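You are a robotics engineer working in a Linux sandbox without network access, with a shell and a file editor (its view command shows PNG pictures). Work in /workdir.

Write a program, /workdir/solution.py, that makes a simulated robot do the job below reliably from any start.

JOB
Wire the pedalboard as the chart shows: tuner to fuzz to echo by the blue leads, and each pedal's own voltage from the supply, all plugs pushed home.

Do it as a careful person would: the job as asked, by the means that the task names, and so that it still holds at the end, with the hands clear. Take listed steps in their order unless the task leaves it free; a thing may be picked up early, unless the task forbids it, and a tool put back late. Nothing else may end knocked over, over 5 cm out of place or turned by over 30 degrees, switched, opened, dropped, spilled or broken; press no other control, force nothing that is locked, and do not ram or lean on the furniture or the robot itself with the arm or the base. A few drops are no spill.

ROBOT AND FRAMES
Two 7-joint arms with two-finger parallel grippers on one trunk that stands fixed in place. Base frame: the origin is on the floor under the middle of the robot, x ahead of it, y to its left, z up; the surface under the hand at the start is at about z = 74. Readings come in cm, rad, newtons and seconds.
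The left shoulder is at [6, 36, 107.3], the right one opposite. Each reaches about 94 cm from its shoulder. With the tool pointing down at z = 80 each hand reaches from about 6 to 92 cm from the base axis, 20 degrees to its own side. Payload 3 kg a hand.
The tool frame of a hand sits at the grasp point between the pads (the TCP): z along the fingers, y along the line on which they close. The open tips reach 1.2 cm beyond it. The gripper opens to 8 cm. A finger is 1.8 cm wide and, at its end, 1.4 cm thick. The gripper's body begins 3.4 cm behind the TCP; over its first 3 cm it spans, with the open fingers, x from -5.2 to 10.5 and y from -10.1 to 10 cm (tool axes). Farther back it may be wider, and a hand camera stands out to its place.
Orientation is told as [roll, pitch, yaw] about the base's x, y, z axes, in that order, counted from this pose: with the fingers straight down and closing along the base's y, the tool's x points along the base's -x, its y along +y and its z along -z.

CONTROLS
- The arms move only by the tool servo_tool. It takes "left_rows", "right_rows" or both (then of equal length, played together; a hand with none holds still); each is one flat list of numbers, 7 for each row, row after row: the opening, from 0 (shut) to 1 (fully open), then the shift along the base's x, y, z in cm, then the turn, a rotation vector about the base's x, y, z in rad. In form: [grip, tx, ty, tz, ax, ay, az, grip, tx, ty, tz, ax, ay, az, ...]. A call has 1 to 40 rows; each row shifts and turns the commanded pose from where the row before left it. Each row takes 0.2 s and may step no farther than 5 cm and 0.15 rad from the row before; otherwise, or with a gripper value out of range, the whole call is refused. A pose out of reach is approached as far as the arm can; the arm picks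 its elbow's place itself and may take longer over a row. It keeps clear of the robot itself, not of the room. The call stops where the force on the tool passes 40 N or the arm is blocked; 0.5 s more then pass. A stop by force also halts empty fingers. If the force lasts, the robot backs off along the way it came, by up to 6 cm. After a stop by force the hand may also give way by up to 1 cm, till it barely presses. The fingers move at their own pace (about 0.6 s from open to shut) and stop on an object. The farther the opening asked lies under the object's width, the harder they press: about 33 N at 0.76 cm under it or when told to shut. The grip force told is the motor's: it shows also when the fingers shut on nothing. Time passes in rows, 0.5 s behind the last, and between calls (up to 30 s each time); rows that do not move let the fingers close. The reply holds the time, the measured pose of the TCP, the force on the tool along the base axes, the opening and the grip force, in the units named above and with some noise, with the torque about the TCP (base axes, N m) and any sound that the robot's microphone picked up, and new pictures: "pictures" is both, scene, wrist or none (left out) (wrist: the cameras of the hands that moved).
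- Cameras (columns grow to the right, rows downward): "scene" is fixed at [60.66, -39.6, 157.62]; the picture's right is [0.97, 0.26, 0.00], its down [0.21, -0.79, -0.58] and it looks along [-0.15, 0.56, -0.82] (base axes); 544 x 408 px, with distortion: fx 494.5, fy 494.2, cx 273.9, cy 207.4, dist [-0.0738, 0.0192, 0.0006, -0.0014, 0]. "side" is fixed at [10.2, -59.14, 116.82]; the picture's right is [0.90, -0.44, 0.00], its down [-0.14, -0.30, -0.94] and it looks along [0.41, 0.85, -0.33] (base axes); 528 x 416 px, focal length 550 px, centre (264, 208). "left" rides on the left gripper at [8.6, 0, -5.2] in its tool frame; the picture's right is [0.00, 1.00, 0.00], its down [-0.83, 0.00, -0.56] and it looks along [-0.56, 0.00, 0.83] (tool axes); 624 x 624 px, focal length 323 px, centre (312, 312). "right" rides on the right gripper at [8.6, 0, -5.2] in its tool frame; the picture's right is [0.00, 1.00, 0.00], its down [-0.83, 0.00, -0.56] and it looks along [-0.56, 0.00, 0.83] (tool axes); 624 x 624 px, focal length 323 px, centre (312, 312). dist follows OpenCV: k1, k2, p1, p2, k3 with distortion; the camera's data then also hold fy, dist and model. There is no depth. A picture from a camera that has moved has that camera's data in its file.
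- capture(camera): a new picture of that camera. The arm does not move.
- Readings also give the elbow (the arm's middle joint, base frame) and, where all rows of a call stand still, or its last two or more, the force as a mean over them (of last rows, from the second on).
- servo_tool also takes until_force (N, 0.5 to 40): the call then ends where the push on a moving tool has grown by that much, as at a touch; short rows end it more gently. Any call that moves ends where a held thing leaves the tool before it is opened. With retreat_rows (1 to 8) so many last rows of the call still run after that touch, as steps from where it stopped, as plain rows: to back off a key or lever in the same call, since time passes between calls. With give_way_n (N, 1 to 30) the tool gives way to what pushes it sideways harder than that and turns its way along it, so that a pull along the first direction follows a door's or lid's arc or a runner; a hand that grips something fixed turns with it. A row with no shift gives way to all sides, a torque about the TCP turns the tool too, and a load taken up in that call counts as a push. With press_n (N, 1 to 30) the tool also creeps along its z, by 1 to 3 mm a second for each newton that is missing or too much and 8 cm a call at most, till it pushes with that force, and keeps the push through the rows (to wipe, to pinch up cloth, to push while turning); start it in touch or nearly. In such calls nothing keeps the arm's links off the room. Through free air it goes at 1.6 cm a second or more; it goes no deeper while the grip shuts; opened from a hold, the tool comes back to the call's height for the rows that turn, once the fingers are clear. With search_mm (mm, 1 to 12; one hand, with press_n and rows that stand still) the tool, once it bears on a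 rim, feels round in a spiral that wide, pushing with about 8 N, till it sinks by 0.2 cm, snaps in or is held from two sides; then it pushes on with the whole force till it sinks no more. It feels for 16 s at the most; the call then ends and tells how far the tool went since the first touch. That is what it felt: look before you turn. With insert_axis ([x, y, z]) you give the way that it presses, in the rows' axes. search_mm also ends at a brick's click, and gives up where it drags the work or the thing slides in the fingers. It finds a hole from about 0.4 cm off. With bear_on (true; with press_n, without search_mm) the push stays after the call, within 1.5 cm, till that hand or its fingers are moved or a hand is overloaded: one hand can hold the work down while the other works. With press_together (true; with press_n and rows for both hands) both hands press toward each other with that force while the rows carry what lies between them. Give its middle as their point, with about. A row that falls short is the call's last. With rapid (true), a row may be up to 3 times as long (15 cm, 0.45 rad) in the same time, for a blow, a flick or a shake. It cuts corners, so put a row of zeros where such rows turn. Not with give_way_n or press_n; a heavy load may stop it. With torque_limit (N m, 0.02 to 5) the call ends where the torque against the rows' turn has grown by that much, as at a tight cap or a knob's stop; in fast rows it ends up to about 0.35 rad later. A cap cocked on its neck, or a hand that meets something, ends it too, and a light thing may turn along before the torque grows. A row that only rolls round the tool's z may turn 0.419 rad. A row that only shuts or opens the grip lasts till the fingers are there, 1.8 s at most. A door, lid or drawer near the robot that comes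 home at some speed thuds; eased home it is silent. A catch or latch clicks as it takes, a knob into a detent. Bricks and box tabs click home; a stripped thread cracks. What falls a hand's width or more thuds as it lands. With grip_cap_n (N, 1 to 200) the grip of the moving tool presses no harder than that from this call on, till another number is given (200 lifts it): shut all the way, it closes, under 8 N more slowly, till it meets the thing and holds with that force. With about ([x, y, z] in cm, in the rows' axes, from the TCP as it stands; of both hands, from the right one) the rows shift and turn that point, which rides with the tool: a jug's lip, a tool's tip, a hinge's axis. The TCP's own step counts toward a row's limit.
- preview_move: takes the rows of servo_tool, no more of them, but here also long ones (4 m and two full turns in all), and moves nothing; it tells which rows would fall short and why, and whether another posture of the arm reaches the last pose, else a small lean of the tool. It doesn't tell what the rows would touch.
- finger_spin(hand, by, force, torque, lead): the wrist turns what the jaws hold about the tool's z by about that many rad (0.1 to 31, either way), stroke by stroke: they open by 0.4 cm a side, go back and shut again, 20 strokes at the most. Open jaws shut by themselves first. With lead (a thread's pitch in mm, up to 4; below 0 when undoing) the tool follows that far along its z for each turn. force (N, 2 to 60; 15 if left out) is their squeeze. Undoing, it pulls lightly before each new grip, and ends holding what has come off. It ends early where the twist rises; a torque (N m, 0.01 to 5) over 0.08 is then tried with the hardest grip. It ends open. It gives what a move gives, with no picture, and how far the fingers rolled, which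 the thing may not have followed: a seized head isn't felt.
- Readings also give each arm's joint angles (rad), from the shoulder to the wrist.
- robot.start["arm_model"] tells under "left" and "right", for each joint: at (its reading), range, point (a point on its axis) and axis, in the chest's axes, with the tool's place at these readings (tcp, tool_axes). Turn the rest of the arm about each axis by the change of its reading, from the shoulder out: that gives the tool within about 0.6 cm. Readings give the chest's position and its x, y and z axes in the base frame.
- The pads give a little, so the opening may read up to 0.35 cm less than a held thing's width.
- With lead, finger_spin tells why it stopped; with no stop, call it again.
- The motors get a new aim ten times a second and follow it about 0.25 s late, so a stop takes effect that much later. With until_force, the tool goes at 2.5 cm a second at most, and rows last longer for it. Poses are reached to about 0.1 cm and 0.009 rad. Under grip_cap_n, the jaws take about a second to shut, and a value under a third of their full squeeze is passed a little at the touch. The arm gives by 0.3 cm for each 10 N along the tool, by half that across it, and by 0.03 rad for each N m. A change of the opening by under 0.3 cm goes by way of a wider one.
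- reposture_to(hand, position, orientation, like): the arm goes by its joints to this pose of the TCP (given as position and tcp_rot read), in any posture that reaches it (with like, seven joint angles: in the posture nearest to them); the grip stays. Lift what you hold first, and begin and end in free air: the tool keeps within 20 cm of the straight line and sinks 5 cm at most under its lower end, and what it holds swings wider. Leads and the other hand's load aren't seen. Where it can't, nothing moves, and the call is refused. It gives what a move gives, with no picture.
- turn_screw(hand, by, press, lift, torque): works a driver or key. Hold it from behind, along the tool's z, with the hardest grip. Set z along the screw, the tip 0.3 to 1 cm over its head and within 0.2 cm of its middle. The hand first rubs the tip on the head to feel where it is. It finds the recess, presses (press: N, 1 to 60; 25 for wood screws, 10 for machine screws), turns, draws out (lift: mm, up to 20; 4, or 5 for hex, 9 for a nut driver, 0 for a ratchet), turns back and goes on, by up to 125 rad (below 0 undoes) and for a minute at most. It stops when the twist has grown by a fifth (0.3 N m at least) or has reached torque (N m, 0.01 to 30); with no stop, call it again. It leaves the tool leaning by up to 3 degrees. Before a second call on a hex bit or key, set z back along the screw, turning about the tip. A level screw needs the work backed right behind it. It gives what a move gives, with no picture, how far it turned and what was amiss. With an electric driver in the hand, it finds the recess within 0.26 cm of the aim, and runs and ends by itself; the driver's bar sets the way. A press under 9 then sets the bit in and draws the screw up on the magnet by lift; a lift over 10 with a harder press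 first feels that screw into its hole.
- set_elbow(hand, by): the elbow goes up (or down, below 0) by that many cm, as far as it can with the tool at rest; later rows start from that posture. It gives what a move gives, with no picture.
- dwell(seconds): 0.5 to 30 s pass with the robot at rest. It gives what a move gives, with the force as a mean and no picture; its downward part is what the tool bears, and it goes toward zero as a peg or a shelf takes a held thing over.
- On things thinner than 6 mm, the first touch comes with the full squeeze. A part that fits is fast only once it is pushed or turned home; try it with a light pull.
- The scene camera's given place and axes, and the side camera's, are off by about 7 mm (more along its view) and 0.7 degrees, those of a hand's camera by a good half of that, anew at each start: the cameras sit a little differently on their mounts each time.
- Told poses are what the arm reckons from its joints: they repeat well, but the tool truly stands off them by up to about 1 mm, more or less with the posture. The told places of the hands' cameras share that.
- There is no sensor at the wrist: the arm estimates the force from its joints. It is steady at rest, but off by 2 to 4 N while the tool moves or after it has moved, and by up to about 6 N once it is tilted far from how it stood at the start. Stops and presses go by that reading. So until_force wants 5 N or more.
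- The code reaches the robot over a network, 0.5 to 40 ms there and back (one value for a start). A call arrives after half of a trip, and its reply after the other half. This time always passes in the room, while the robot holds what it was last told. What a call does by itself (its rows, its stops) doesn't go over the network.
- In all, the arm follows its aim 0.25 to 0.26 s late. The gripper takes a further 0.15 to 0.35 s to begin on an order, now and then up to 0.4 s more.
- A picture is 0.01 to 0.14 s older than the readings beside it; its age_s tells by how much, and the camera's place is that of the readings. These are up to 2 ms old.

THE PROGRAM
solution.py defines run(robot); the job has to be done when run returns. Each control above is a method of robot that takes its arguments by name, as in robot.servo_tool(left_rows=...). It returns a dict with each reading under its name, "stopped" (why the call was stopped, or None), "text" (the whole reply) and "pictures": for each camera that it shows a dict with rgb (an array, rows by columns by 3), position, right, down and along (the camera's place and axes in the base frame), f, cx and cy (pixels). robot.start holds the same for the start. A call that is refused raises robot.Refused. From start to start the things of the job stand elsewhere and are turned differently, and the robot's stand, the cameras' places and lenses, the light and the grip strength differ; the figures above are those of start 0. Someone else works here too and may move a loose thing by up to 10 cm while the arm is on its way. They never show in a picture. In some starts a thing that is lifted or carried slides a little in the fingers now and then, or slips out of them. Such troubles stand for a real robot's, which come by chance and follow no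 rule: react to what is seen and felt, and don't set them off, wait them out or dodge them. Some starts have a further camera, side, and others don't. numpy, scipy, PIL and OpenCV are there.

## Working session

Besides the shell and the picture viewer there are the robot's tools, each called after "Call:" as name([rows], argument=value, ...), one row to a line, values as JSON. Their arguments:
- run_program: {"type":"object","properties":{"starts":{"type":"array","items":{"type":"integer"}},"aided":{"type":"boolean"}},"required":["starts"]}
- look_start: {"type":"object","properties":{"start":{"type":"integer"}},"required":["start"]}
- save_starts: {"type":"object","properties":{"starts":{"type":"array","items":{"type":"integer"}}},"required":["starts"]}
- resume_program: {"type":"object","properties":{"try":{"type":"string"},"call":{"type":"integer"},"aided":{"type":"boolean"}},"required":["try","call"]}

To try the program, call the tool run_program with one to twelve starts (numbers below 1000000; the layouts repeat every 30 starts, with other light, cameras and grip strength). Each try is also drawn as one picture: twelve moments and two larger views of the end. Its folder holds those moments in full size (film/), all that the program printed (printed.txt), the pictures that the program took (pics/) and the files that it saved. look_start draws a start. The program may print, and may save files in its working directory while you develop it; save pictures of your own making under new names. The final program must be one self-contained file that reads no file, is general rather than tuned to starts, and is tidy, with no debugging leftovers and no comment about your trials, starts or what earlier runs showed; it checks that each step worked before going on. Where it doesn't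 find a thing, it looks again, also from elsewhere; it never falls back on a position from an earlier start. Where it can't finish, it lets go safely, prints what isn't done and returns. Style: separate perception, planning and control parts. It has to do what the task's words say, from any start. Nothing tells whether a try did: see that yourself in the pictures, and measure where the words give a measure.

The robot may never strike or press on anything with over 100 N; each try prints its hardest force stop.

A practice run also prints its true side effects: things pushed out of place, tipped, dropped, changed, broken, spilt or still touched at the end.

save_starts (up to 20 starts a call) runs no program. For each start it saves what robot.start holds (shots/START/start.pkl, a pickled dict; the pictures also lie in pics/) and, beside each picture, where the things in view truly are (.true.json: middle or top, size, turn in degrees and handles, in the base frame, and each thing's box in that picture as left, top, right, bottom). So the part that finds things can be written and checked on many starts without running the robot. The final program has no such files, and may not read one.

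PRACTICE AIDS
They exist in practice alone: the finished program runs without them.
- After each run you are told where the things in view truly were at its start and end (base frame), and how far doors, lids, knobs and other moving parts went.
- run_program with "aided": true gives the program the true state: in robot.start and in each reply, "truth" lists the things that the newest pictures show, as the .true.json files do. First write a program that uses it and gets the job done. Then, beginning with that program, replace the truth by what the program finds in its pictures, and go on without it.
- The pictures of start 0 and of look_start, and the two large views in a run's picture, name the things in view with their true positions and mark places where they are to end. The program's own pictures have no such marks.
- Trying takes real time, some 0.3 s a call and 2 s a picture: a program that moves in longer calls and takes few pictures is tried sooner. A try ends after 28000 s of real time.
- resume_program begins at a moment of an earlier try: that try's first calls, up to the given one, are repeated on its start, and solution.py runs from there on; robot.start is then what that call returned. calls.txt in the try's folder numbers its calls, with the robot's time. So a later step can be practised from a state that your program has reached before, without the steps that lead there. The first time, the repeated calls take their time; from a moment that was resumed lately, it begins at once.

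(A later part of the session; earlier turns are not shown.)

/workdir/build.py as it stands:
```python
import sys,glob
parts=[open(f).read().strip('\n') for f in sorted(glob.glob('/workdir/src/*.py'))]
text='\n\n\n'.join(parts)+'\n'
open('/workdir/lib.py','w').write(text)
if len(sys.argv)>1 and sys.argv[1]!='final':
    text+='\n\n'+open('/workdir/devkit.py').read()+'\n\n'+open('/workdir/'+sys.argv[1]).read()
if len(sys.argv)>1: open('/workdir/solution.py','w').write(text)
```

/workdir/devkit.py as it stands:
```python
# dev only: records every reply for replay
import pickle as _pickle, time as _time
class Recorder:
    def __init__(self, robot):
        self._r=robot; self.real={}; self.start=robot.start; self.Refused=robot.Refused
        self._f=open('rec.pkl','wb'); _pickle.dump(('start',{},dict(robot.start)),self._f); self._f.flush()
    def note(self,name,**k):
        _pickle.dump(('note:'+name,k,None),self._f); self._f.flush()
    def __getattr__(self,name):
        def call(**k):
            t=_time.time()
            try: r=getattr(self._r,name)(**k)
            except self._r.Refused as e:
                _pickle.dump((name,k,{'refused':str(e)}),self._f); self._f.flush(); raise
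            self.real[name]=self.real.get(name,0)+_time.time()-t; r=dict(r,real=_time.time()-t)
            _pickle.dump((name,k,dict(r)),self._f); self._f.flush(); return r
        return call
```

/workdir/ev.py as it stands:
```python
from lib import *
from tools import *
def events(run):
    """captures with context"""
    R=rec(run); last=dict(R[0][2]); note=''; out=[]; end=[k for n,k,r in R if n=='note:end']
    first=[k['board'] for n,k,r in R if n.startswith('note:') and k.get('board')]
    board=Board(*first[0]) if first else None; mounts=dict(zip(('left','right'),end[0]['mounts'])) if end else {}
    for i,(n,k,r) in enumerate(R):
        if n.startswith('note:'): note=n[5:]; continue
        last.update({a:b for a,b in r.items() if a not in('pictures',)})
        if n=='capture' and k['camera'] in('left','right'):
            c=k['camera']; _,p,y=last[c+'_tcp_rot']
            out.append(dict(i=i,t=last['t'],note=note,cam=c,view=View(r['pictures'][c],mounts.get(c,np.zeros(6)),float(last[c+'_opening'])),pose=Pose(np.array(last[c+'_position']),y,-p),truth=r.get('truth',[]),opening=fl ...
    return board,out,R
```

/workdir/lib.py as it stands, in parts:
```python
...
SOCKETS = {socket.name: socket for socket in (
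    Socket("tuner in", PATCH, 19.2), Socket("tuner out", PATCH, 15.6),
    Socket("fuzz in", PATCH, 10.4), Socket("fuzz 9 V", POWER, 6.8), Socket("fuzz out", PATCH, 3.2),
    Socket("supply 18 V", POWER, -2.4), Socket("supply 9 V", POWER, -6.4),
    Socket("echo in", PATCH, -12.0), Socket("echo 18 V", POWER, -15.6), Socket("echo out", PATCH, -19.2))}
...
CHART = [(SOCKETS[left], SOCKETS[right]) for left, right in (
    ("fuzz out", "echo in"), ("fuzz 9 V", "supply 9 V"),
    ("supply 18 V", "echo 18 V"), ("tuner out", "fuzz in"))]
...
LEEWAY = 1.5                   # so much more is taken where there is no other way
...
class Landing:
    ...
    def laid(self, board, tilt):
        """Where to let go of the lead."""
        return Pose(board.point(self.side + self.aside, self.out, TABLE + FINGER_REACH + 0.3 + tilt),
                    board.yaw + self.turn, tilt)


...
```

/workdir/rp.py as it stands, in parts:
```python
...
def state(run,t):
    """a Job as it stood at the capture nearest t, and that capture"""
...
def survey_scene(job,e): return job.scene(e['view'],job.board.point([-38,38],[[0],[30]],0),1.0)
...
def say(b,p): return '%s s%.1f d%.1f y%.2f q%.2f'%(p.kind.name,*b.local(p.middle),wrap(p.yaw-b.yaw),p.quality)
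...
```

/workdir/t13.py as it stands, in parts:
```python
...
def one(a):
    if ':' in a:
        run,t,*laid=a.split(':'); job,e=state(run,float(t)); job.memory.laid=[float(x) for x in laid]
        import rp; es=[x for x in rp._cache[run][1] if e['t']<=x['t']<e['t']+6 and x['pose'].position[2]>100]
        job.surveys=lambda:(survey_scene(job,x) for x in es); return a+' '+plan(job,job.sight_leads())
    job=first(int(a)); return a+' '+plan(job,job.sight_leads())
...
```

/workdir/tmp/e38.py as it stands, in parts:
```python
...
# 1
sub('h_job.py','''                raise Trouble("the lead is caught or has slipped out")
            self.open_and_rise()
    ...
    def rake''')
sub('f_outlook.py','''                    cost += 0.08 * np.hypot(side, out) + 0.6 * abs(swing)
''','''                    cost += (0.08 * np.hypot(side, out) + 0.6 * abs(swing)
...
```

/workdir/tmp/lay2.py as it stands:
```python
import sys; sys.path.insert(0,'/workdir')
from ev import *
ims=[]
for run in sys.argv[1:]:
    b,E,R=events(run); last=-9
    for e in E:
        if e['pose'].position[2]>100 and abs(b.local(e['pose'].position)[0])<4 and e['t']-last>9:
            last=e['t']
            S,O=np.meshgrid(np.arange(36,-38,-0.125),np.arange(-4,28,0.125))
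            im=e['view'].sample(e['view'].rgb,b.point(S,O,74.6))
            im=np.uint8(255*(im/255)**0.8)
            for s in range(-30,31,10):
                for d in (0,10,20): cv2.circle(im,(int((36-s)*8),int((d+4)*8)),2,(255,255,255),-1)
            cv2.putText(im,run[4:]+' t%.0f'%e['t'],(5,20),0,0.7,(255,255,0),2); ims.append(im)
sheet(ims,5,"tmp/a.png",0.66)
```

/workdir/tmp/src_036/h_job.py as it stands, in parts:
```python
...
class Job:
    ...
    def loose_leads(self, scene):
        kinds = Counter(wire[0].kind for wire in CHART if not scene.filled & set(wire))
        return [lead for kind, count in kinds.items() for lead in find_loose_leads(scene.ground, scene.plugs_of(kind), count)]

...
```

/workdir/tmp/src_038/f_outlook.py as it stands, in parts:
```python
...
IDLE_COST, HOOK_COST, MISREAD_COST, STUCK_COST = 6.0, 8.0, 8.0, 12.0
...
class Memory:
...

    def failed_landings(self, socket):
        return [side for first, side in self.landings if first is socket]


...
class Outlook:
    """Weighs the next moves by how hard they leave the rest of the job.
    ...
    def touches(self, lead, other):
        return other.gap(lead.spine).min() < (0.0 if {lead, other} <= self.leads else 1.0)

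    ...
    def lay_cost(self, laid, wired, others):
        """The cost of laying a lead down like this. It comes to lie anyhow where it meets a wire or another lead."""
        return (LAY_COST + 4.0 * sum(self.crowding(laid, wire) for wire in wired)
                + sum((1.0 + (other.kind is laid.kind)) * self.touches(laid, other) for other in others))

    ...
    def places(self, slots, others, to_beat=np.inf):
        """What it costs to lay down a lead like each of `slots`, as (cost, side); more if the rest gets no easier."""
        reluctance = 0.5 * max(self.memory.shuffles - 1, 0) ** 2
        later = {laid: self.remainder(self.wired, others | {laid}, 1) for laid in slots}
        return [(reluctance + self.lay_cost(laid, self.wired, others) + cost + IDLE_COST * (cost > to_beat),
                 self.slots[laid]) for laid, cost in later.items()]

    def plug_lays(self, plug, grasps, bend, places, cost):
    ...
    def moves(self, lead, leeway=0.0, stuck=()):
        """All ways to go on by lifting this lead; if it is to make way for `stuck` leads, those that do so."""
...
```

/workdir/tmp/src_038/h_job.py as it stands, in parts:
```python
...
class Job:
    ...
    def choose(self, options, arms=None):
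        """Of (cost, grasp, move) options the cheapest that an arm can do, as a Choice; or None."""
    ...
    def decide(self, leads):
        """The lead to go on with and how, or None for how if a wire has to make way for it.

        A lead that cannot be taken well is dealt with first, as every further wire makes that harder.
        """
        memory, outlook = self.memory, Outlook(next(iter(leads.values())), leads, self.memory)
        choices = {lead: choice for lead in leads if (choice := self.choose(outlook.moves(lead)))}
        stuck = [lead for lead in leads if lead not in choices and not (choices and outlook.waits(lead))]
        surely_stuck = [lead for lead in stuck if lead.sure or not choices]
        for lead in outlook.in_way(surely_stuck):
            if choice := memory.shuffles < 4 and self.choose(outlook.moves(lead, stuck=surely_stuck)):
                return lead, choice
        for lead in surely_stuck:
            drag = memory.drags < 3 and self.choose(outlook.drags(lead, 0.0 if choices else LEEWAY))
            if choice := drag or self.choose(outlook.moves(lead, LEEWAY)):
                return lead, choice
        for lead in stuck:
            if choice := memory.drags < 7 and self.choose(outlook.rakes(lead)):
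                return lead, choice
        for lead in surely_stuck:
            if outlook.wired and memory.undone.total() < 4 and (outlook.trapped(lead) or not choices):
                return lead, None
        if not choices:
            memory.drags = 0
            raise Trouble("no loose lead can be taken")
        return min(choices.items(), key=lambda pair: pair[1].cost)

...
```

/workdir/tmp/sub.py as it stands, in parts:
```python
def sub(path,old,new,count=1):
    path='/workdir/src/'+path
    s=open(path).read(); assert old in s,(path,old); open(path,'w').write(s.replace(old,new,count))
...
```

View /workdir/tmp/a.png

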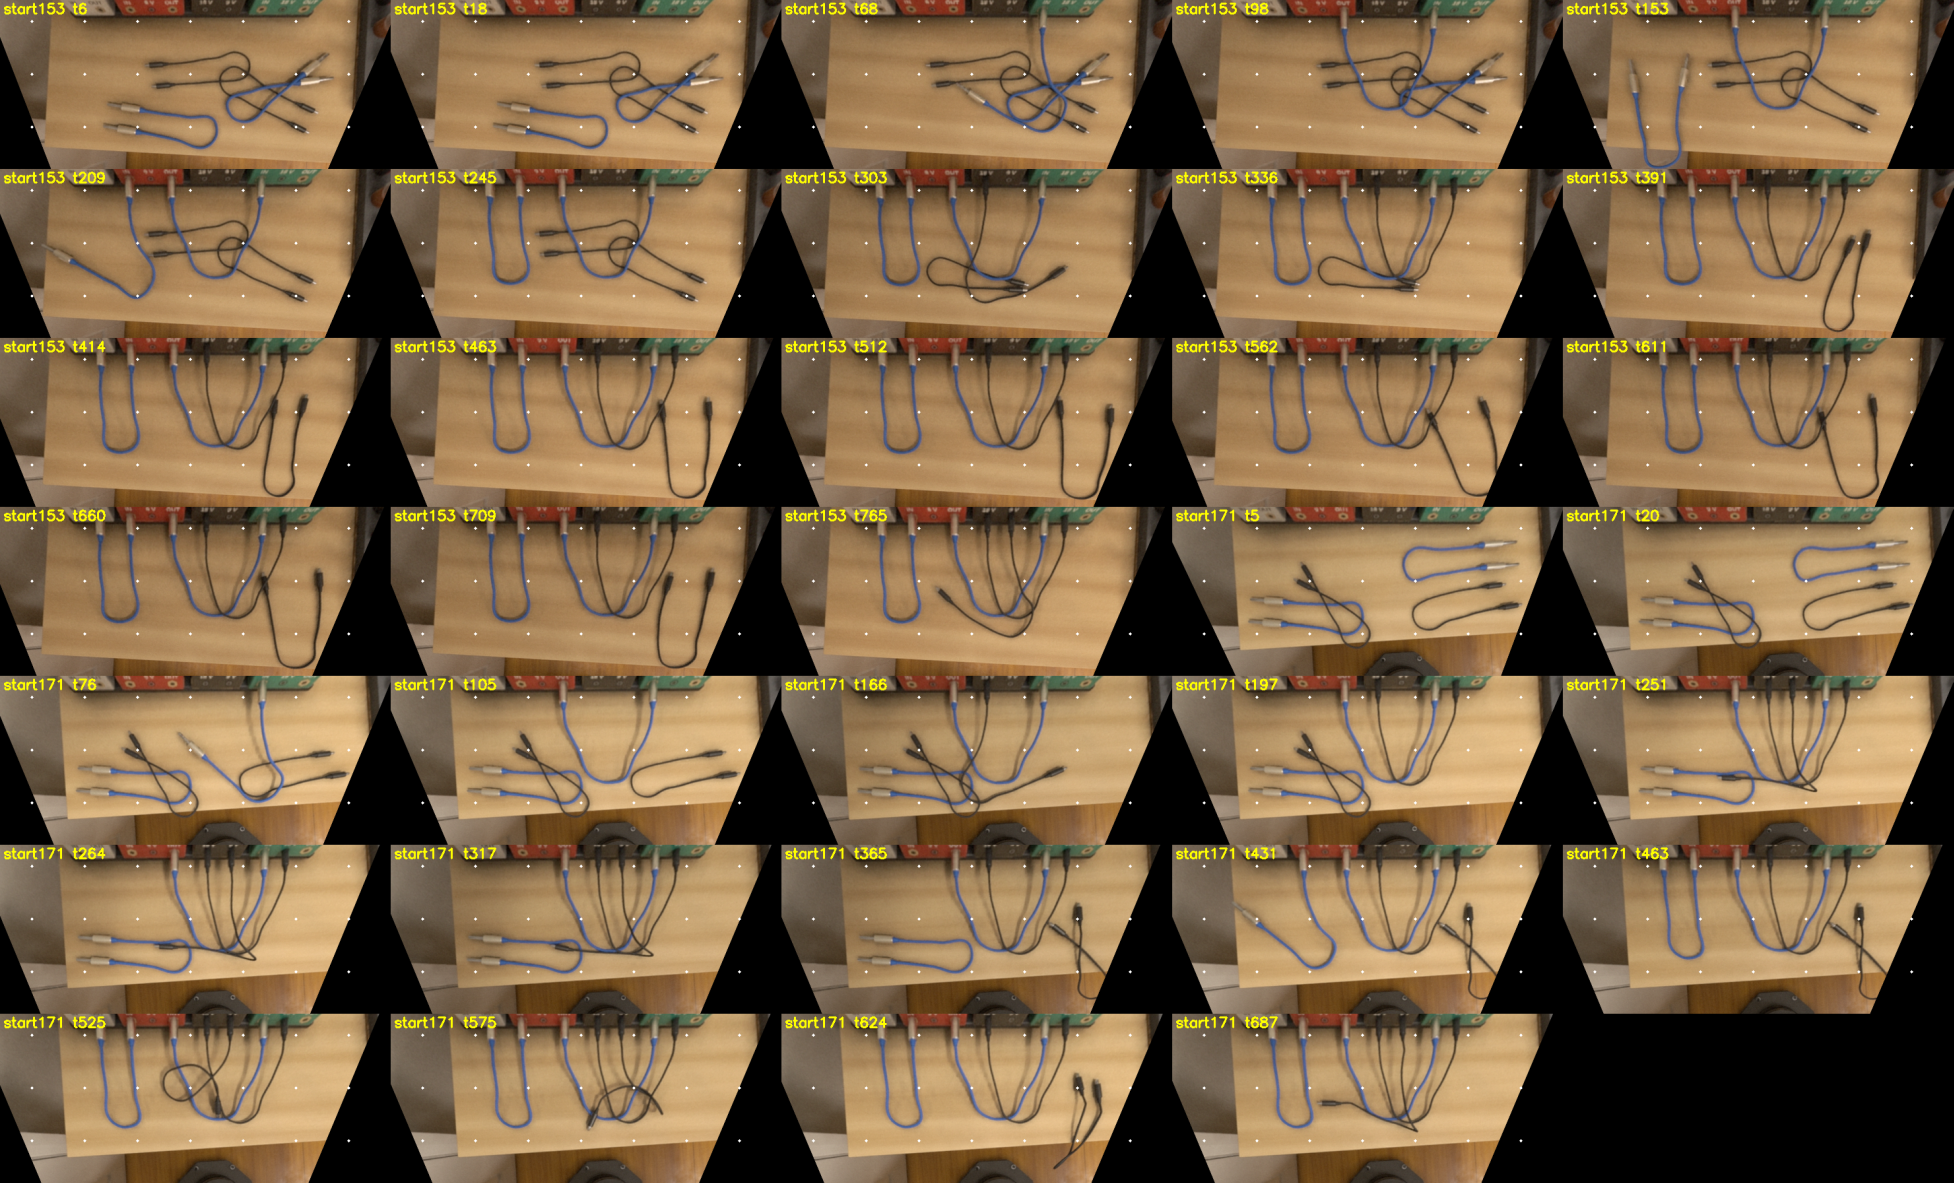

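```bash
cd /workdir && cat tmp/q2.py tmp/q8.py; for t in 414 463 512 660 709; do echo == $t; python tmp/q2.py 038_start153:$t; done; python tmp/q8.py 038_start153:463 12
```

```text
import sys; sys.path.insert(0,'/workdir')
from rp import *
import rp
for a in sys.argv[1:]:
    run,t=a.split(':'); job,e=state(run,float(t)); b=job.board
    es=[x for x in rp._cache[run][1] if e['t']<=x['t']<e['t']+6 and x['pose'].position[2]>100]
    scs=[survey_scene(job,x) for x in es]; job.surveys=lambda:iter(scs)
    print(a,[s.name for s in job.filled])
    for sc in scs: print('  plugs',[say(b,p) for p in sc.plugs])
    try:
        for l in job.sight_leads(): print('  lead',[say(b,p) for p in l.plugs],'flaws %.1f'%l.flaws,'sure',l.sure,'apex %.0f,%.0f'%b.local(l.apex.position))
    except Trouble as x: print(x)
import sys; sys.path.insert(0,'/workdir')
from t13 import *
run,t=sys.argv[1].split(':'); job,e=state(run,float(t)); b=job.board; sc=survey_scene(job,e); job.surveys=lambda:[sc]
leads=job.sight_leads(); o=Outlook(sc,leads,job.memory)
for l in leads:
    print([say(b,p) for p in l.plugs],[[sayg(b,g) for g in plug_grasps(leads[l],p)[:4]] for p in l.plugs])
    for c,g,m in sorted(o.moves(l),key=lambda x:x[0]+x[1].cost)[:int(sys.argv[2])]:
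        ps=m.poses(b,g.pose); print('  %.1f'%(c+g.cost),tell(b,g,m),sayg(b,g),[int(job.left.reaches(*ps[:k])) for k in range(1,len(ps)+1)])
== 414
038_start153:414 ['echo in', 'fuzz out', 'fuzz in', 'tuner out', 'supply 18 V', 'echo 18 V']
  plugs ['black s-21.3 d8.6 y-0.29 q0.79', 'black s-15.8 d8.4 y-0.07 q0.77']
  lead ['black s-15.8 d8.4 y-0.07 q0.77', 'black s-21.3 d8.6 y-0.29 q0.79'] flaws 1.2 sure True apex -17,26
== 463
038_start153:463 ['echo in', 'fuzz out', 'fuzz in', 'tuner out', 'supply 18 V', 'echo 18 V']
  plugs ['black s-15.2 d9.7 y0.13 q0.82', 'black s-24.1 d9.4 y0.01 q0.75']
  lead ['black s-15.2 d9.7 y0.13 q0.82', 'black s-24.1 d9.4 y0.01 q0.75'] flaws 1.1 sure True apex -21,26
== 512
038_start153:512 ['echo in', 'fuzz out', 'fuzz in', 'tuner out', 'supply 18 V', 'echo 18 V']
  plugs ['black s-26.3 d10.8 y-0.11 q0.75', 'black s-16.5 d8.8 y0.13 q0.67']
  lead ['black s-16.5 d8.8 y0.13 q0.67', 'black s-26.3 d10.8 y-0.11 q0.75'] flaws 1.0 sure True apex -20,26
== 660
038_start153:660 ['echo in', 'fuzz out', 'fuzz in', 'tuner out', 'supply 18 V', 'echo 18 V']
  plugs ['black s-14.0 d10.5 y0.18 q0.79', 'black s-24.5 d9.8 y-0.04 q0.73']
  lead ['black s-14.0 d10.5 y0.18 q0.79', 'black s-24.5 d9.8 y-0.04 q0.73'] flaws 1.6 sure True apex -21,26
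== 709
038_start153:709 ['echo in', 'fuzz out', 'fuzz in', 'tuner out', 'supply 18 V', 'echo 18 V']
  plugs ['black s-16.5 d10.2 y-0.31 q0.81', 'black s-24.4 d9.7 y-0.25 q0.72']
  lead ['black s-16.5 d10.2 y-0.31 q0.81', 'black s-24.4 d9.7 y-0.25 q0.72'] flaws 1.5 sure True apex -19,26
['black s-15.2 d9.7 y0.13 q0.82', 'black s-24.1 d9.4 y0.01 q0.75'] [[], ['y-0.87 t0.14 o5.1 c3.4', 'y-0.87 t0.26 o5.1 c3.5']]
  7.0 CORD0.4 -21,26 c1.8>LAY land -21 y-1.61 t0.00 o2.4 c1.8 [1, 1, 1, 1, 1, 1, 1, 1, 1, 1]
  7.0 CORD0.4 -21,26 c1.8>LAY land -21 y1.53 t0.00 o2.4 c1.8 [1, 1, 1, 1, 0, 0, 0, 0, 0, 0]
  7.2 CORD0.4 -21,26 c1.9>LAY land -19 y-1.26 t0.00 o1.7 c1.9 [1, 1, 1, 1, 1, 1, 1, 1, 1, 1]
  7.2 CORD0.4 -21,26 c1.9>LAY land -19 y1.88 t0.00 o1.7 c1.9 [0, 0, 0, 0, 0, 0, 0, 0, 0, 0]
  7.3 CORD0.4 -21,26 c1.8>LAY land -21 lean y-1.61 t0.00 o2.4 c1.8 [1, 1, 1, 1, 1, 1, 1, 1, 1, 1]
  7.3 CORD0.4 -21,26 c1.8>LAY land -21 lean y1.53 t0.00 o2.4 c1.8 [1, 1, 1, 0, 0, 0, 0, 0, 0, 0]
  7.5 CORD0.4 -18,25 c2.1>LAY land -22 y1.16 t0.00 o2.4 c2.1 [1, 1, 1, 1, 1, 1, 1, 1, 1, 1]
  7.5 CORD0.4 -18,25 c2.1>LAY land -22 y-1.98 t0.00 o2.4 c2.1 [1, 1, 1, 1, 1, 1, 1, 1, 1, 1]
  7.5 CORD0.4 -21,26 c1.9>LAY land -19 lean y-1.26 t0.00 o1.7 c1.9 [1, 1, 1, 1, 1, 1, 1, 1, 1, 1]
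  7.5 CORD0.4 -21,26 c1.9>LAY land -19 lean y1.88 t0.00 o1.7 c1.9 [0, 0, 0, 0, 0, 0, 0, 0, 0, 0]
  7.6 CORD0.4 -23,25 c2.0>LAY land -18 y-0.89 t0.00 o2.4 c2.0 [1, 1, 1, 1, 1, 1, 1, 1, 1, 1]
  7.6 CORD0.4 -23,25 c2.0>LAY land -18 y2.25 t0.00 o2.4 c2.0 [0, 0, 0, 0, 0, 0, 0, 0, 0, 0]
```

```bash
cd /workdir && python tmp/lay2.py 038_start150 038_start169 038_start159 && echo ok
```

```text
ok
```

View /workdir/tmp/a.png

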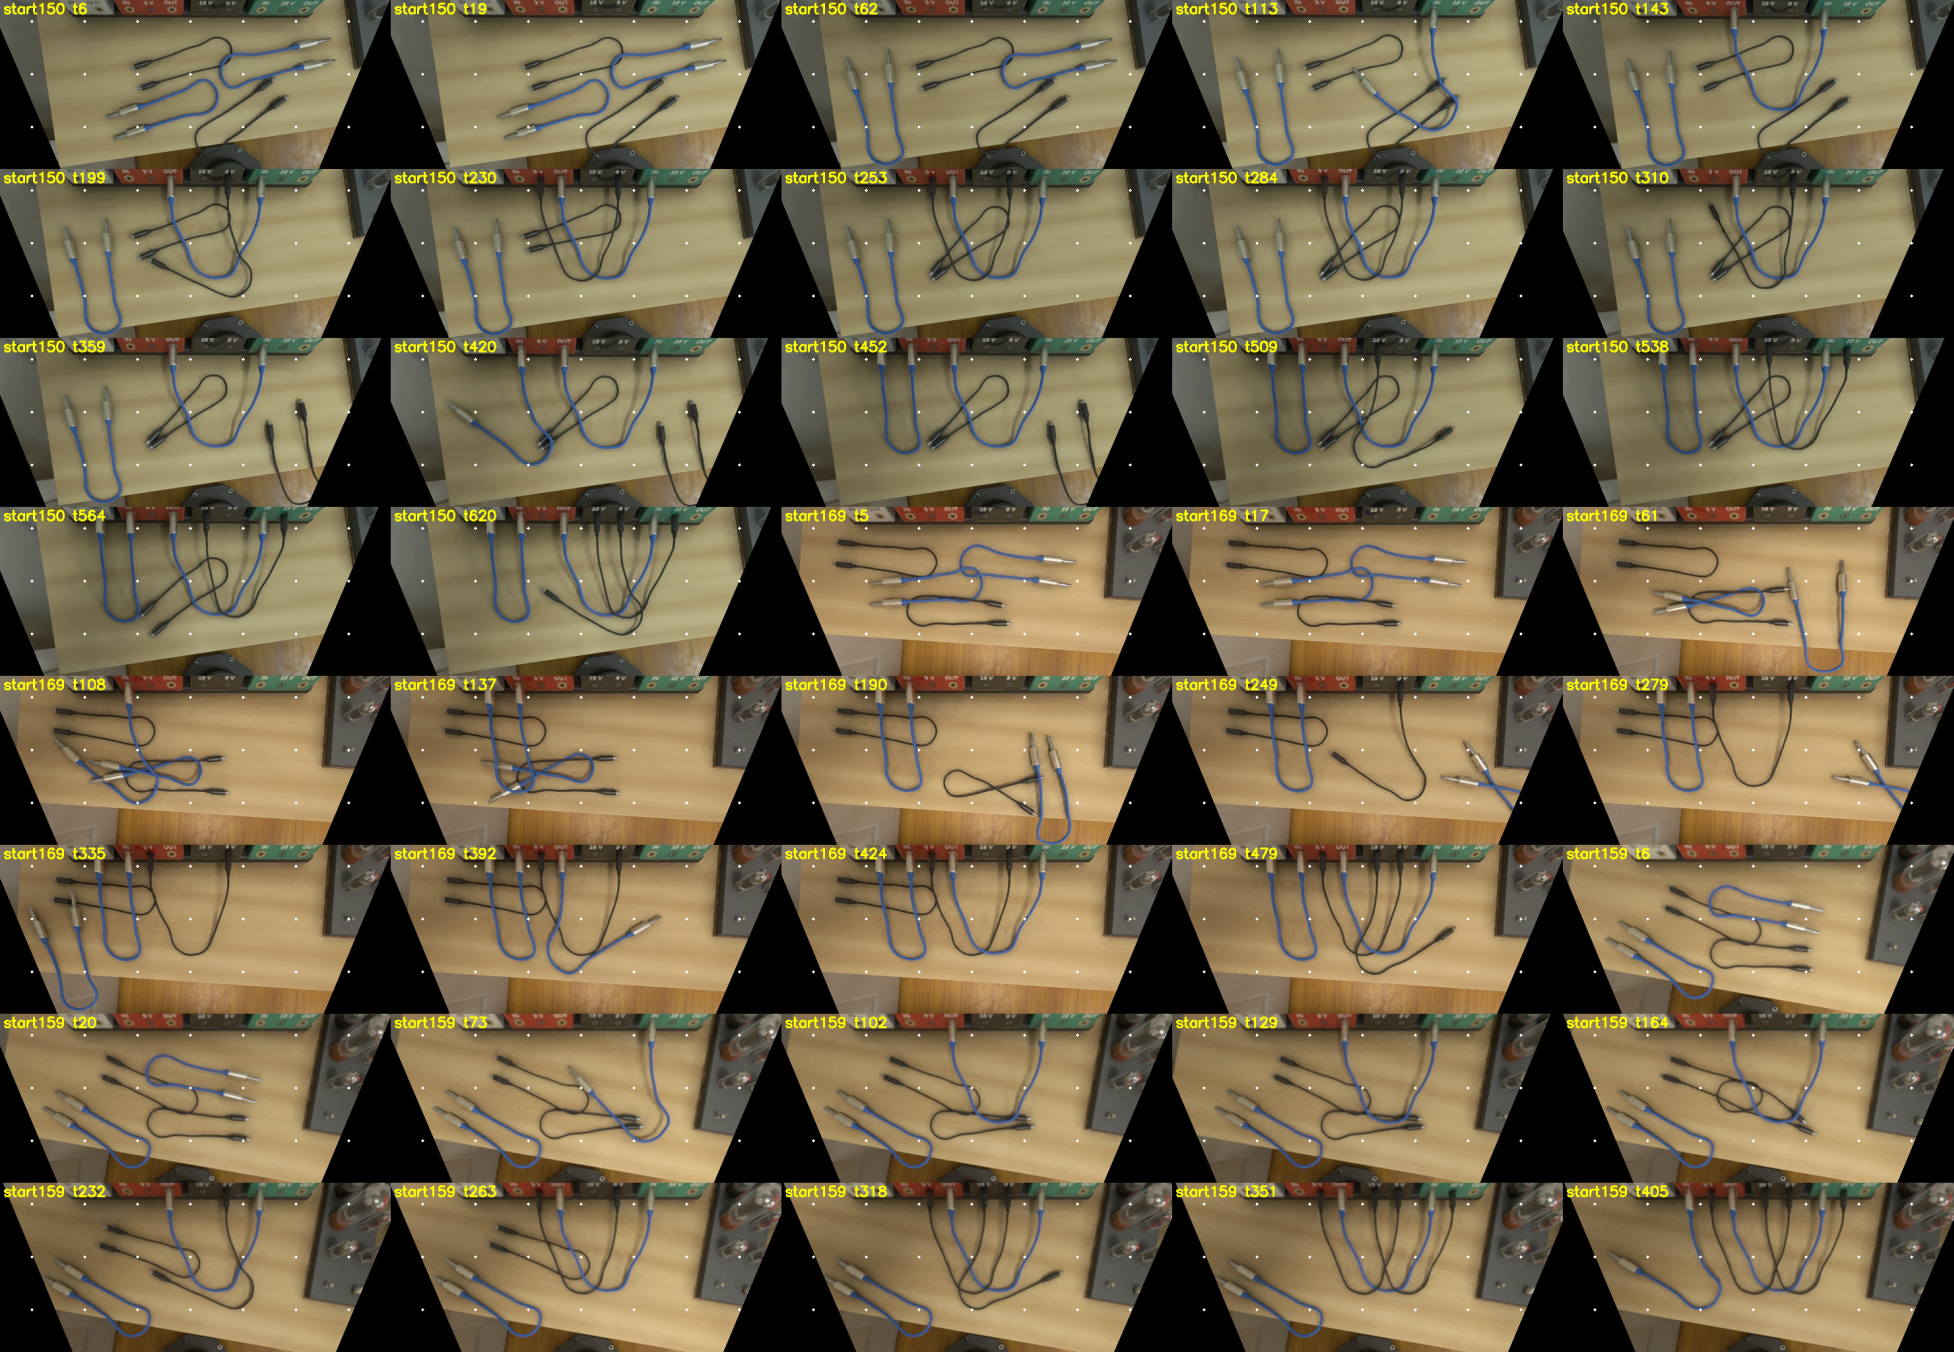

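```bash
cd /workdir && cat > tmp/e40.py <<'EOF'
import sys; sys.path.insert(0,'/workdir/tmp')
from sub import *
sub('f_outlook.py','''    def failed_landings(self, socket):''','''    def lays_near(self, side):
        """How often a lead was laid down about here since the last finished wire."""
        return sum(abs(side - where) < 6.5 for where in self.laid[::-1][:self.shuffles])

    def failed_landings(self, socket):''')
sub('f_outlook.py','''        return [(reluctance + self.lay_cost(laid, self.wired, others) + cost + IDLE_COST * (cost > to_beat),
                 self.slots[laid]) for laid, cost in later.items()]
''','''        return [(reluctance + self.lay_cost(laid, self.wired, others) + cost + IDLE_COST * (cost > to_beat)
                 + 2.0 * self.memory.lays_near(self.slots[laid]), self.slots[laid]) for laid, cost in later.items()]
''')
sub('f_outlook.py','''sum((1.0 + (other.kind is laid.kind)) * self.touches(laid, other) for other in others))''','''sum((4.0 if other.kind is laid.kind else 1.0) * self.touches(laid, other) for other in others))''')
sub('h_job.py','''        choices = {lead: choice for lead in leads if (choice := self.choose(outlook.moves(lead)))}
''','''        leeway = np.interp(memory.shuffles, [1, 4], [0.0, LEEWAY])
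        choices = {lead: choice for lead in leads if (choice := self.choose(outlook.moves(lead, leeway)))}
''')
EOF
python tmp/e40.py && python build.py && sed -i 's/job.memory.laid=\[float(x) for x in laid\]/job.memory.laid=[float(x) for x in laid]; job.memory.shuffles=len(laid)/' t13.py && python t13.py 038_start153:391:-19 038_start153:414:-19 038_start153:463:-19:-19 038_start153:512:-19:-19:-21 038_start167:333:23:-15 038_start167:277:23 038_start167:500:22
cat > tmp/q9.py <<'EOF'
import sys; sys.path.insert(0,'/workdir')
from t13 import *
run,t=sys.argv[1].split(':'); job,e=state(run,float(t)); b=job.board; sc=survey_scene(job,e)
done=SOCKETS[sys.argv[2]]; wire=[w for w in CHART if done in w][0]
sights={l:sc for l in sc.loose_leads() if len(l.plugs)==2}
print([[say(b,p) for p in l.plugs] for l in sights])
job.memory.laid=[float(x) for x in sys.argv[3:]]
o=Outlook(replace(sc,filled=sc.filled-{done}),sights,job.memory)
for c,s in sorted(o.places([l for l in o.slots if l.kind is done.kind],o.leads)): print('%.1f at %.0f'%(c,s))
EOF
python tmp/q9.py 038_start167:448 "supply 9 V" 23
```

```text
038_start153:391:-19 a2 L22 R-26 l 8.6 CORD0.4 -14,26 c1.6>LAY land -22 0s | C+1(-23,9)[1.5 0.0 0.7]
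038_start153:414:-19 a2 L22 R-26 l 8.5 CORD0.4 -17,26 c1.2>LAY land -20 0s | C+1(-23,9)[1.5 0.0 0.7]
038_start153:463:-19:-19 a2 L22 R-26 l 4.3 black -24,10 c3.4>supply 9 V land 4 0s | 
038_start153:512:-19:-19:-21 a2 L22 R-26 l 4.6 black -26,11 c3.2>supply 9 V land 4 0s | 
038_start167:333:23:-15 a1?a1 L24 R-22 l 5.8 black -21,9 c2.1>supply 9 V land 4 1s | lay(24,13)>20[0.0 0.0] D-1(23,9)[0.0 0.0 0.1]
038_start167:277:23 a2a1? L24 R-22 l 9.2 CORD0.4 10,19 c1.1>LAY land -16 1s | lay(23,13)>24[0.0 0.0] C+1(21,9)[0.0 0.0 0.7] D-1(-15,9)[0.2 0.0 0.1]
038_start167:500:22 a2a2? L24 R-22 l 18.2 CORD0.4 19,17 c1.6>LAY land -18 lean 2s | C+1(-21,9)[0.8 0.0 0.7] D-1(23,13)[0.0 0.4 0.1]
[]
3.4 at 20
3.5 at 24
3.5 at -18
4.0 at -22
4.0 at -22
5.5 at -14
8.8 at 3
9.1 at -8
9.9 at -0
13.1 at 17
13.7 at -11
16.7 at 6
19.0 at -4
23.1 at 10
27.6 at 14
```

```bash
cd /workdir && python t13.py > tmp/plan_39.txt; diff <(sed 's/ [0-9]*s |/ |/' tmp/plan_38.txt) <(sed 's/ [0-9]*s |/ |/' tmp/plan_39.txt); cat src/b_board.py src/d_outline.py src/e_kinematics.py
```

```text
# ======================================================================================
# Perception: cameras and the board
# ======================================================================================

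class View:
    """A picture and the place of its camera, corrected by how the camera sits on its mount."""

    def __init__(self, picture, mount=(0,) * 6, opening=None):
        self.picture, self.opening = picture, opening
        self.rgb = picture["rgb"]
        told = Rotation.from_matrix(np.array([picture[axis] for axis in ("right", "down", "along")]).T)
        self.position = np.array(picture["position"]) + told.apply(mount[:3])
        self.axes = (told * Rotation.from_rotvec(mount[3:])).as_matrix()
        self.focal = np.array([picture["f"], picture.get("fy", picture["f"])])
        self.centre = np.array([picture["cx"], picture["cy"]]) - 0.5
        self.distortion = np.array(picture.get("dist", [0.0] * 5))

    def with_mount(self, mount):
        return View(self.picture, mount, self.opening)

    def project(self, points):
        """The pixels of these places; far outside the picture for what lies behind the camera."""
        seen = (points - self.position) @ self.axes
        flat = np.clip(seen[..., :2] / np.maximum(seen[..., 2:], 1e-3), -1.5, 1.5)
        radial = (flat ** 2).sum(-1, keepdims=True)
        k1, k2 = self.distortion[:2]
        return flat * (1 + k1 * radial + k2 * radial ** 2) * self.focal + self.centre

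    def on_level(self, pixels, z):
        """Where the rays of these pixels meet the height z."""
        lens = np.array([[self.focal[0], 0, self.centre[0]], [0, self.focal[1], self.centre[1]], [0, 0, 1]])
        flat = cv2.undistortPoints(np.float64(pixels).reshape(-1, 1, 2), lens, self.distortion)[:, 0]
        rays = np.c_[flat, np.ones(len(flat))] @ self.axes.T
        return self.position + rays * (z - self.position[2]) / np.minimum(rays[:, 2:], -1e-3)

    def cast(self, points, z):
        """The places at the height z that these places hide."""
        rays = points - self.position
        return self.position + rays * (z - self.position[2]) / rays[..., 2:]

    def sample(self, image, points):
        return cv2.remap(image, np.float32(self.project(points)), None, cv2.INTER_LINEAR)

    def shows(self, points):
        """Whether these places lie in the picture and are not hidden by the camera's own hand."""
        column, row = np.moveaxis(self.project(points), -1, 0)
        height, width = self.rgb.shape[:2]
        inside = (column > 1) & (column < width - 2) & (row > 1) & (row < height - 2)
        if self.opening is None:
            return inside
        across, down = (column - self.centre[0]) / self.focal[0], (row - self.centre[1]) / self.focal[1]
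        between_fingers = (abs(across) < self.opening / 23 - 0.015) & (down < 0.79)
        return inside & ((down < 0.26) | between_fingers)


def pedal_colours(view):
    """Masks of the fuzz's red and of the echo's green."""
    red, green, blue = np.moveaxis(cv2.GaussianBlur(np.float32(view.rgb), (0, 0), 1) + 4, -1, 0)
    return ((red > 2.3 * green) & (red > 2 * blue) & (blue > 0.5 * green),
            (green > 1.5 * red) & (green > blue))


def search_board(views, known=None):
    """The board's rough pose, from a red and a green square at their distance; or None.

    The chart has such squares too, so a `known` board is sought only near where it stood.
    """
    cell = 0.5
    xs, ys = np.arange(15, 120, cell), np.arange(-60, 75, cell)
    level = np.stack(np.broadcast_arrays(xs[:, None], ys, PEDAL_TOP), -1)
    red, green = np.sum([[view.sample(np.float32(mask), level) for mask in pedal_colours(view)]
                         for view in views], 0)
    offsets = np.arange(-56, 57) * cell
    offsets = np.stack(np.broadcast_arrays(offsets[:, None], offsets, 0.0), -1)
    near = np.hypot(*known.local(level)) < 13.0 if known else True
    best_score, best = 0.25, None
    for yaw in np.radians(np.arange(-45, 46, 3)):
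        side, out = Board(np.zeros(3), yaw).local(offsets)
        score = near
        for colour, middle in ((red, FUZZ_SIDE), (green, ECHO_SIDE)):
            outside = outside_pedal(side - middle, out)
            square = np.float32(1.5 * (outside < 0) - 0.5 * (outside < 3))
            match = cv2.filter2D(colour, -1, square, borderType=cv2.BORDER_CONSTANT)
            score = score * np.sqrt(np.maximum(match, 0) / (outside < 0).sum())
        i, j = np.unravel_index(score.argmax(), score.shape)
        if score[i, j] > best_score:
            best_score, best = score[i, j], Board(np.array([xs[i], ys[j], SOCKET_HEIGHT]), yaw)
    return best and fit_pedals(views, best)


def outside_pedal(side, out):
    return np.maximum(abs(side) - PEDAL_HALF_WIDTH, abs(out + PEDAL_DEPTH / 2) - PEDAL_DEPTH / 2)


def fit_pedals(views, board):
    """Move the board till the rays of the red and green pixels pass through their pedals."""
    bundles = []
    for view in views:
        for mask, middle in zip(pedal_colours(view), (FUZZ_SIDE, ECHO_SIDE)):
            pixels = np.argwhere(mask)[::3, ::-1]
            if len(pixels):
                rays = np.array([view.on_level(pixels, z) for z in np.linspace(PEDAL_BOTTOM, PEDAL_TOP, 7)])
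                side, out = board.local(rays)
                bundles.append((rays[:, outside_pedal(side - middle, out).min(0) < 3.0], middle))

    def misses(change):
        moved = board.moved([*change[:2], 0, change[2] / 15])
        places = [(moved.local(rays), middle) for rays, middle in bundles]
        return np.concatenate([np.maximum(outside_pedal(side - middle, out).min(0) + 0.3, 0)
                               for (side, out), middle in places])

    change = least_squares(misses, np.zeros(3), loss="soft_l1", f_scale=0.5, max_nfev=30).x
    return board.moved([*change[:2], 0, change[2] / 15])


def spot_socket(view, board, socket, reach):
    """The pixel of an empty socket's mouth, within `reach` of where it should be; or None."""
    scale, half = 25, 15
    steps = np.arange(-half - int(reach * scale), half + int(reach * scale) + 1) / scale
    patch = board.point(socket.side + steps, 0.0, board.origin[2] + steps[:, None])
    sight = view.position - board.mouth(socket)
    facing = -sight @ heading(board.yaw) / np.linalg.norm(sight)
    if facing < 0.35 or not view.shows(patch[half:-half, half:-half]).all():
        return None
    rho = np.hypot(*np.mgrid[-half:half + 1, -half:half + 1]) / scale
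    pixel = np.linalg.norm(sight) / view.focal[0]
    shape = np.float32(rho > 0.36 if socket.kind is PATCH else abs(rho - 0.36) < 0.05)
    shape = cv2.GaussianBlur(shape, (0, 0), 0.6 * pixel * scale, sigmaY=0.6 * pixel * scale / facing)
    match = cv2.matchTemplate(view.sample(np.float32(view.rgb.min(-1)), patch), shape,
                              cv2.TM_CCOEFF_NORMED)
    _, quality, _, (j, i) = cv2.minMaxLoc(match)
    if quality < 0.55 or min(i, j) == 0 or max(i, j) == len(match) - 1:
        return None
    side = steps[half + j] + peak_offset(match[i, j - 1:j + 2]) / scale
    rise = steps[half + i] + peak_offset(match[i - 1:i + 2, j]) / scale
    return view.project(board.point(socket.side + side, 0.0, board.origin[2] + rise))


def peak_offset(three):
    return 0.5 * (three[0] - three[2]) / min(three[0] - 2 * three[1] + three[2], -1e-9)


def fit_sockets(views, board, sockets, mount, board_doubt, mount_doubt, reach):
    """Fit the board's pose and the camera's mount to the sockets that the views show.

    Returns both, and the sockets that agree with the fit.
    """
    doubt = np.r_[board_doubt, mount_doubt]
    change, agreeing = np.zeros(10), []
    for window in (reach, 0.4):
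        sightings = [(k, socket, spot_socket(view.with_mount(mount + change[4:]), board.moved(change), socket, window))
                     for k, view in enumerate(views) for socket in sockets]
        sightings = [sighting for sighting in sightings if sighting[2] is not None]
        if not sightings:
            return board, mount, []

        def errors(scaled):
            moved = board.moved(scaled * doubt)
            mounted = [view.with_mount(mount + (scaled * doubt)[4:]) for view in views]
            return np.concatenate([mounted[k].project(moved.mouth(socket)) - pixel
                                   for k, socket, pixel in sightings] + [0.7 * scaled])

        fit = least_squares(errors, np.zeros(10), loss="soft_l1", f_scale=1.0)
        change = fit.x * doubt
        off = np.hypot(*fit.fun[:-10].reshape(-1, 2).T)
        agreeing = [socket for (_, socket, _), error in zip(sightings, off) if error < 3.0]
    return board.moved(change), mount + change[4:], agreeing
# ======================================================================================
# Perception: a plug's exact place, from its outline
# ======================================================================================

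def outline_of(*curves):
    """Short strokes along curves on a plug, each given by its two ends and its count of strokes.

    A place on a plug is (along, radius, round); round is 0 toward the eye and 1 or -1 at the sides.
    """
    strokes = [np.array(start) + np.outer([share - 0.01, share + 0.01], np.subtract(end, start))
               for start, end, count in curves for share in (np.arange(count) + 0.5) / count]
    return np.concatenate([strokes, np.multiply(strokes, [1, 1, -1])])


def flank(rear, rear_radius, front, front_radius, count):
    return (rear, rear_radius, 1), (front, front_radius, 1), count


def rim(along, radius, count, start=0.0, end=0.9):
    return (along, radius, start), (along, radius, end), count


OUTLINES = {
    PATCH: outline_of(flank(-3.75, 0.335, -2.8, 0.545, 8), flank(1.9, 0.32, 3.5, 0.32, 6),
                      rim(-3.75, 0.335, 2), rim(-3.75, 0.335, 2, start=1.0, end=1.4), rim(-2.8, 0.545, 7, end=1.05),
                      rim(-2.72, 0.7, 3, start=0.6, end=1.3), rim(0.63, 0.7, 5, start=0.2), rim(3.55, 0.32, 4)),
    POWER: outline_of(flank(-2.28, 0.278, -1.27, 0.375, 6), flank(-1.2, 0.525, 1.2, 0.525, 4),
                      rim(-1.22, 0.525, 5, start=1.0, end=1.5), rim(-1.22, 0.525, 2),
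                      rim(-2.28, 0.278, 2, start=1.05, end=1.5), rim(1.25, 0.525, 6), rim(2.08, 0.265, 3)),
}


def edge_map(rgb):
    """For each pixel the squares and the product of its slopes, scaled by the strongest edge nearby."""
    smooth = cv2.GaussianBlur(np.sqrt(np.float32(rgb) + 2), (0, 0), 0.9)
    across, down = (cv2.Sobel(smooth, -1, *order, scale=1 / 8) for order in ((1, 0), (0, 1)))
    tensor = np.dstack([(across * across).sum(-1), (across * down).sum(-1), (down * down).sum(-1)])
    return tensor / (cv2.dilate(tensor[..., 0] + tensor[..., 2], np.ones((5, 5))) + 0.04)[..., None]


def outline_match(view, edges, kind, middles, axes):
    """How well the edges run along the outlines of plugs with these middles and axes."""
    toward = view.position - middles
    toward -= (toward * axes).sum(-1, keepdims=True) * axes
    distance = np.linalg.norm(toward, axis=-1)[:, None, None]
    frames = np.stack([axes, toward / distance[:, 0], np.cross(axes, toward) / distance[:, 0]], 1)
    along, radius, round_ = np.moveaxis(OUTLINES[kind], -1, 0)
    angle = round_ * np.arccos(np.minimum(radius / distance, 1))
    local = np.stack(np.broadcast_arrays(along, radius * np.cos(angle), radius * np.sin(angle)), -1)
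    pixels = view.project(middles[:, None, None] + local @ frames[:, None])
    x, y = np.moveaxis(pixels[:, :, 1] - pixels[:, :, 0], -1, 0)
    xx, xy, yy = np.moveaxis(cv2.remap(edges, np.float32(pixels[:, :, 0]), None, cv2.INTER_LINEAR), -1, 0)
    crossing = (xx * y * y - 2 * xy * x * y + yy * x * x) / (x * x + y * y + 1e-12)
    return (1.4 * crossing - 0.4 * (xx + yy)).mean(-1)


def fit_outline(view, kind, middle, axis, moves):
    """Fit a plug that may be off by about each of these moves: a shift of its middle and a change of its axis.

    Many guesses climb side by side while the edges sharpen. Returns the middle, the axis and how well it shows.
    """
    moves = np.reshape(moves, (-1, 6))
    edges, random = edge_map(view.rgb), np.random.default_rng(0)
    tries = random.normal(size=(1, 9 ** len(moves), len(moves)))
    for blur, keep in ((2.0, 200), (1.6, 150), (1.3, 100), (1.0, 60), (0.8, 30), (0.6, 15), (0.5, 6), (0.5, 1)):
        middles, axes = np.split(np.r_[middle, axis] + tries.reshape(-1, len(moves)) @ moves, 2, axis=1)
        axes = axes / np.linalg.norm(axes, axis=1, keepdims=True)
        match = outline_match(view, cv2.GaussianBlur(edges, (0, 0), blur), kind, middles, axes)
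        score = match.reshape(tries.shape[:2]) - 0.004 * (tries ** 2).sum(-1)
        best = score.argmax(0) * tries.shape[1] + np.arange(tries.shape[1])
        best = best[np.argsort(-score.ravel()[best])[:keep]]
        elite = tries.reshape(-1, len(moves))[best]
        count = max(12, 1200 // keep)
        first, second = elite[random.integers(len(elite), size=(2, count, len(elite)))]
        steps = blur * (0.12 * random.normal(size=(count, len(elite), 1)) * (first - second)
                        + 0.06 * random.normal(size=first.shape))
        tries = np.r_[elite[None], elite + steps]
    return middles[best[0]], axes[best[0]], match[best[0]]


@dataclass(frozen=True, eq=False)
class Hold:
    """How a plug sits in the hand: its middle in the tool's axes, and the hand's tilt that levels it."""
    kind: Kind
    middle: np.ndarray
    tilt: float

    @classmethod
    def of(cls, plug, pose):
        """What comes of shutting the fingers on this plug at this pose."""
        ahead = (plug.middle - pose.position) @ heading(plug.yaw)
        offset = ahead * heading(pose.yaw) + (plug.middle - pose.position) * UP
        return cls(plug.kind, offset @ pose.axes, pose.tilt)

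    def pose_for(self, plug):
        """The hand's pose that brings the held plug to the place of `plug`."""
        pose = Pose(plug.middle, plug.yaw, self.tilt)
        return pose.shifted(-pose.axes @ self.middle)


def measure_hold(view, pose, expected):
    """How the plug sits in the hand at `pose`, and how well it shows."""
    ahead, left, up = Rotation.from_euler("yz", [expected.tilt - pose.tilt, pose.yaw]).as_matrix().T
    pivot = 0.1 * np.outer([-expected.middle[0], 1.0], up)
    middle = pose.position + pose.axes @ expected.middle + 0.05 * up
    middle, axis, match = fit_outline(view, expected.kind, middle, ahead,
                                      [(0.9 * ahead, STILL), (0.12 * up, STILL), (0.07 * left, STILL), pivot])
    return Hold(expected.kind, (middle - pose.position) @ pose.axes, pose.tilt - np.arcsin(axis[2])), match


def seat_gap(views, board, socket, expected=0.0):
    """How far the plug in a socket stands out beyond its seat; infinite if these views show no plug there."""
    ahead, seat = heading(board.yaw), seated_plug(board, socket).middle
    fits = [fit_outline(view, socket.kind, seat - min(expected, 1.5) * ahead, ahead,
                        [(0.3 * socket.kind.tip * ahead, STILL), (0.06 * np.cross(UP, ahead), STILL)])
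            for view in views]
    gaps = [(seat - middle) @ ahead for middle, _, match in fits if match > 0.24]
    return np.median(gaps) if gaps else np.inf
# ======================================================================================
# Planning: the arm's posture
# ======================================================================================

def glide(start, end, step, turn, eased=False):
    """Poses from `start` to `end`, at most `step` and `turn` apart."""
    count = max(np.linalg.norm(end.position - start.position) / step,
                np.hypot(end.yaw - start.yaw, end.tilt - start.tilt) / turn)
    count = max(1, int(np.ceil(count * (1.5 if eased else 1))))
    shares = np.arange(1, count + 1) / count
    return [start.toward(end, share) for share in (shares ** 2 * (3 - 2 * shares) if eased else shares)]


class Kinematics:
    """Foresees an arm's postures, to keep its joints in range and its elbow from swinging wide."""
    ELBOW_OUT = {1: 2.0, -1: 12.0}     # beyond the left shoulder, where a wall may be close, and beyond the right
    LONGEST = 70.5        # from shoulder to wrist

    def __init__(self, model, chest, chest_axes):
        frame = np.array(chest_axes).T
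        self.rest, self.limits = np.array(model["at"]), np.array(model["range"])
        self.axes = np.array(model["axis"]) @ frame.T
        self.axes /= np.linalg.norm(self.axes, axis=1, keepdims=True)
        self.points = np.array(model["point"]) @ frame.T + chest
        self.tcp = frame @ model["tcp"] + chest
        self.tool = frame @ np.array(model["tool_axes"]).T
        self.shoulder = self.points[1] * [1, 1, 0] + chest[2] * UP
        self.wrist = (self.points[4] - self.tcp) @ self.tool
        self.outward = np.sign(self.shoulder[1])

    def forward(self, joints):
        """The TCP, the tool's axes, the Jacobian and a point on each joint's axis."""
        rotation, shift, axes, points = np.eye(3), np.zeros(3), [], []
        turns = Rotation.from_rotvec(self.axes * (joints - self.rest)[:, None]).as_matrix()
        for axis, point, turn in zip(self.axes, self.points, turns):
            axes.append(rotation @ axis)
            points.append(rotation @ point + shift)
            shift, rotation = shift + rotation @ (point - turn @ point), rotation @ turn
        tcp, axes, points = rotation @ self.tcp + shift, np.array(axes), np.array(points)
        return tcp, rotation @ self.tool, np.r_[np.cross(axes, tcp - points).T, axes.T], points

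    def settle(self, joints, pose):
        """The nearest joint angles for a nearby pose."""
        for _ in range(5):
            tcp, axes, jacobian, _ = self.forward(joints)
            error = np.r_[pose.position - tcp, Rotation.from_matrix(pose.axes @ axes.T).as_rotvec()]
            step = np.linalg.lstsq(jacobian, error, rcond=None)[0]
            joints = joints + step
            if abs(step).max() < 0.04:
                break
        return joints

    def too_far(self, pose):
        """Whether the wrist, which stands off the tool's axis, is out of reach whichever way it stands."""
        shoulder = (self.shoulder - pose.position) @ pose.axes
        return np.hypot(np.hypot(*shoulder[:2]) - np.hypot(*self.wrist[:2]), shoulder[2] - self.wrist[2]) > self.LONGEST

    def follows(self, joints, start, poses):
        """Whether the arm gets through these poses from this posture."""
        for end in poses:
            for pose in glide(start, end, 8.0, 0.4):
                joints = self.settle(joints, pose)
                tcp, _, _, points = self.forward(joints)
                if ((joints < self.limits[:, 0] + 0.04).any() or (joints > self.limits[:, 1] - 0.04).any()
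                        or np.linalg.norm(tcp - pose.position) > 0.3
                        or np.linalg.norm(points[4] - self.shoulder) > self.LONGEST
                        or (points[3, 1] - self.shoulder[1]) * self.outward > self.ELBOW_OUT[self.outward]):
                    return False
            start = end
        return True

    def swung(self, joints, pose, sense):
        """The posture with the elbow a little farther in (sense 1) or out (-1)."""
        idle = 0.25 * np.linalg.svd(self.forward(joints)[2])[2][-1]
        return min((self.settle(joints + way * idle, pose) for way in (1, -1)),
                   key=lambda option: sense * self.outward * self.forward(option)[3][3, 1])

    def posture_for(self, joints, start, poses):
        """The posture at `start`, as near the present one as may be, that gets through the poses."""
        if self.follows(joints, start, poses):
            return joints
        options = {1: joints, -1: joints}
        for _, sense in product(range(6), (1, -1)):
            options[sense] = self.swung(options[sense], start, sense)
            if self.follows(options[sense], start, poses):
                return options[sense]
        return None
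```

```bash
cd /workdir && cp -r src tmp/src_039 && python build.py final && awk 'length>120' solution.py | head; python -m pyflakes solution.py 2>/dev/null | head; grep -nE "open\(|pickle|import os|truth|imwrite|\.save" solution.py; wc -l solution.py; md5sum solution.py
```

```text
2359 solution.py
347b1714f5213cdabc37613b3d8c460d  solution.py
```

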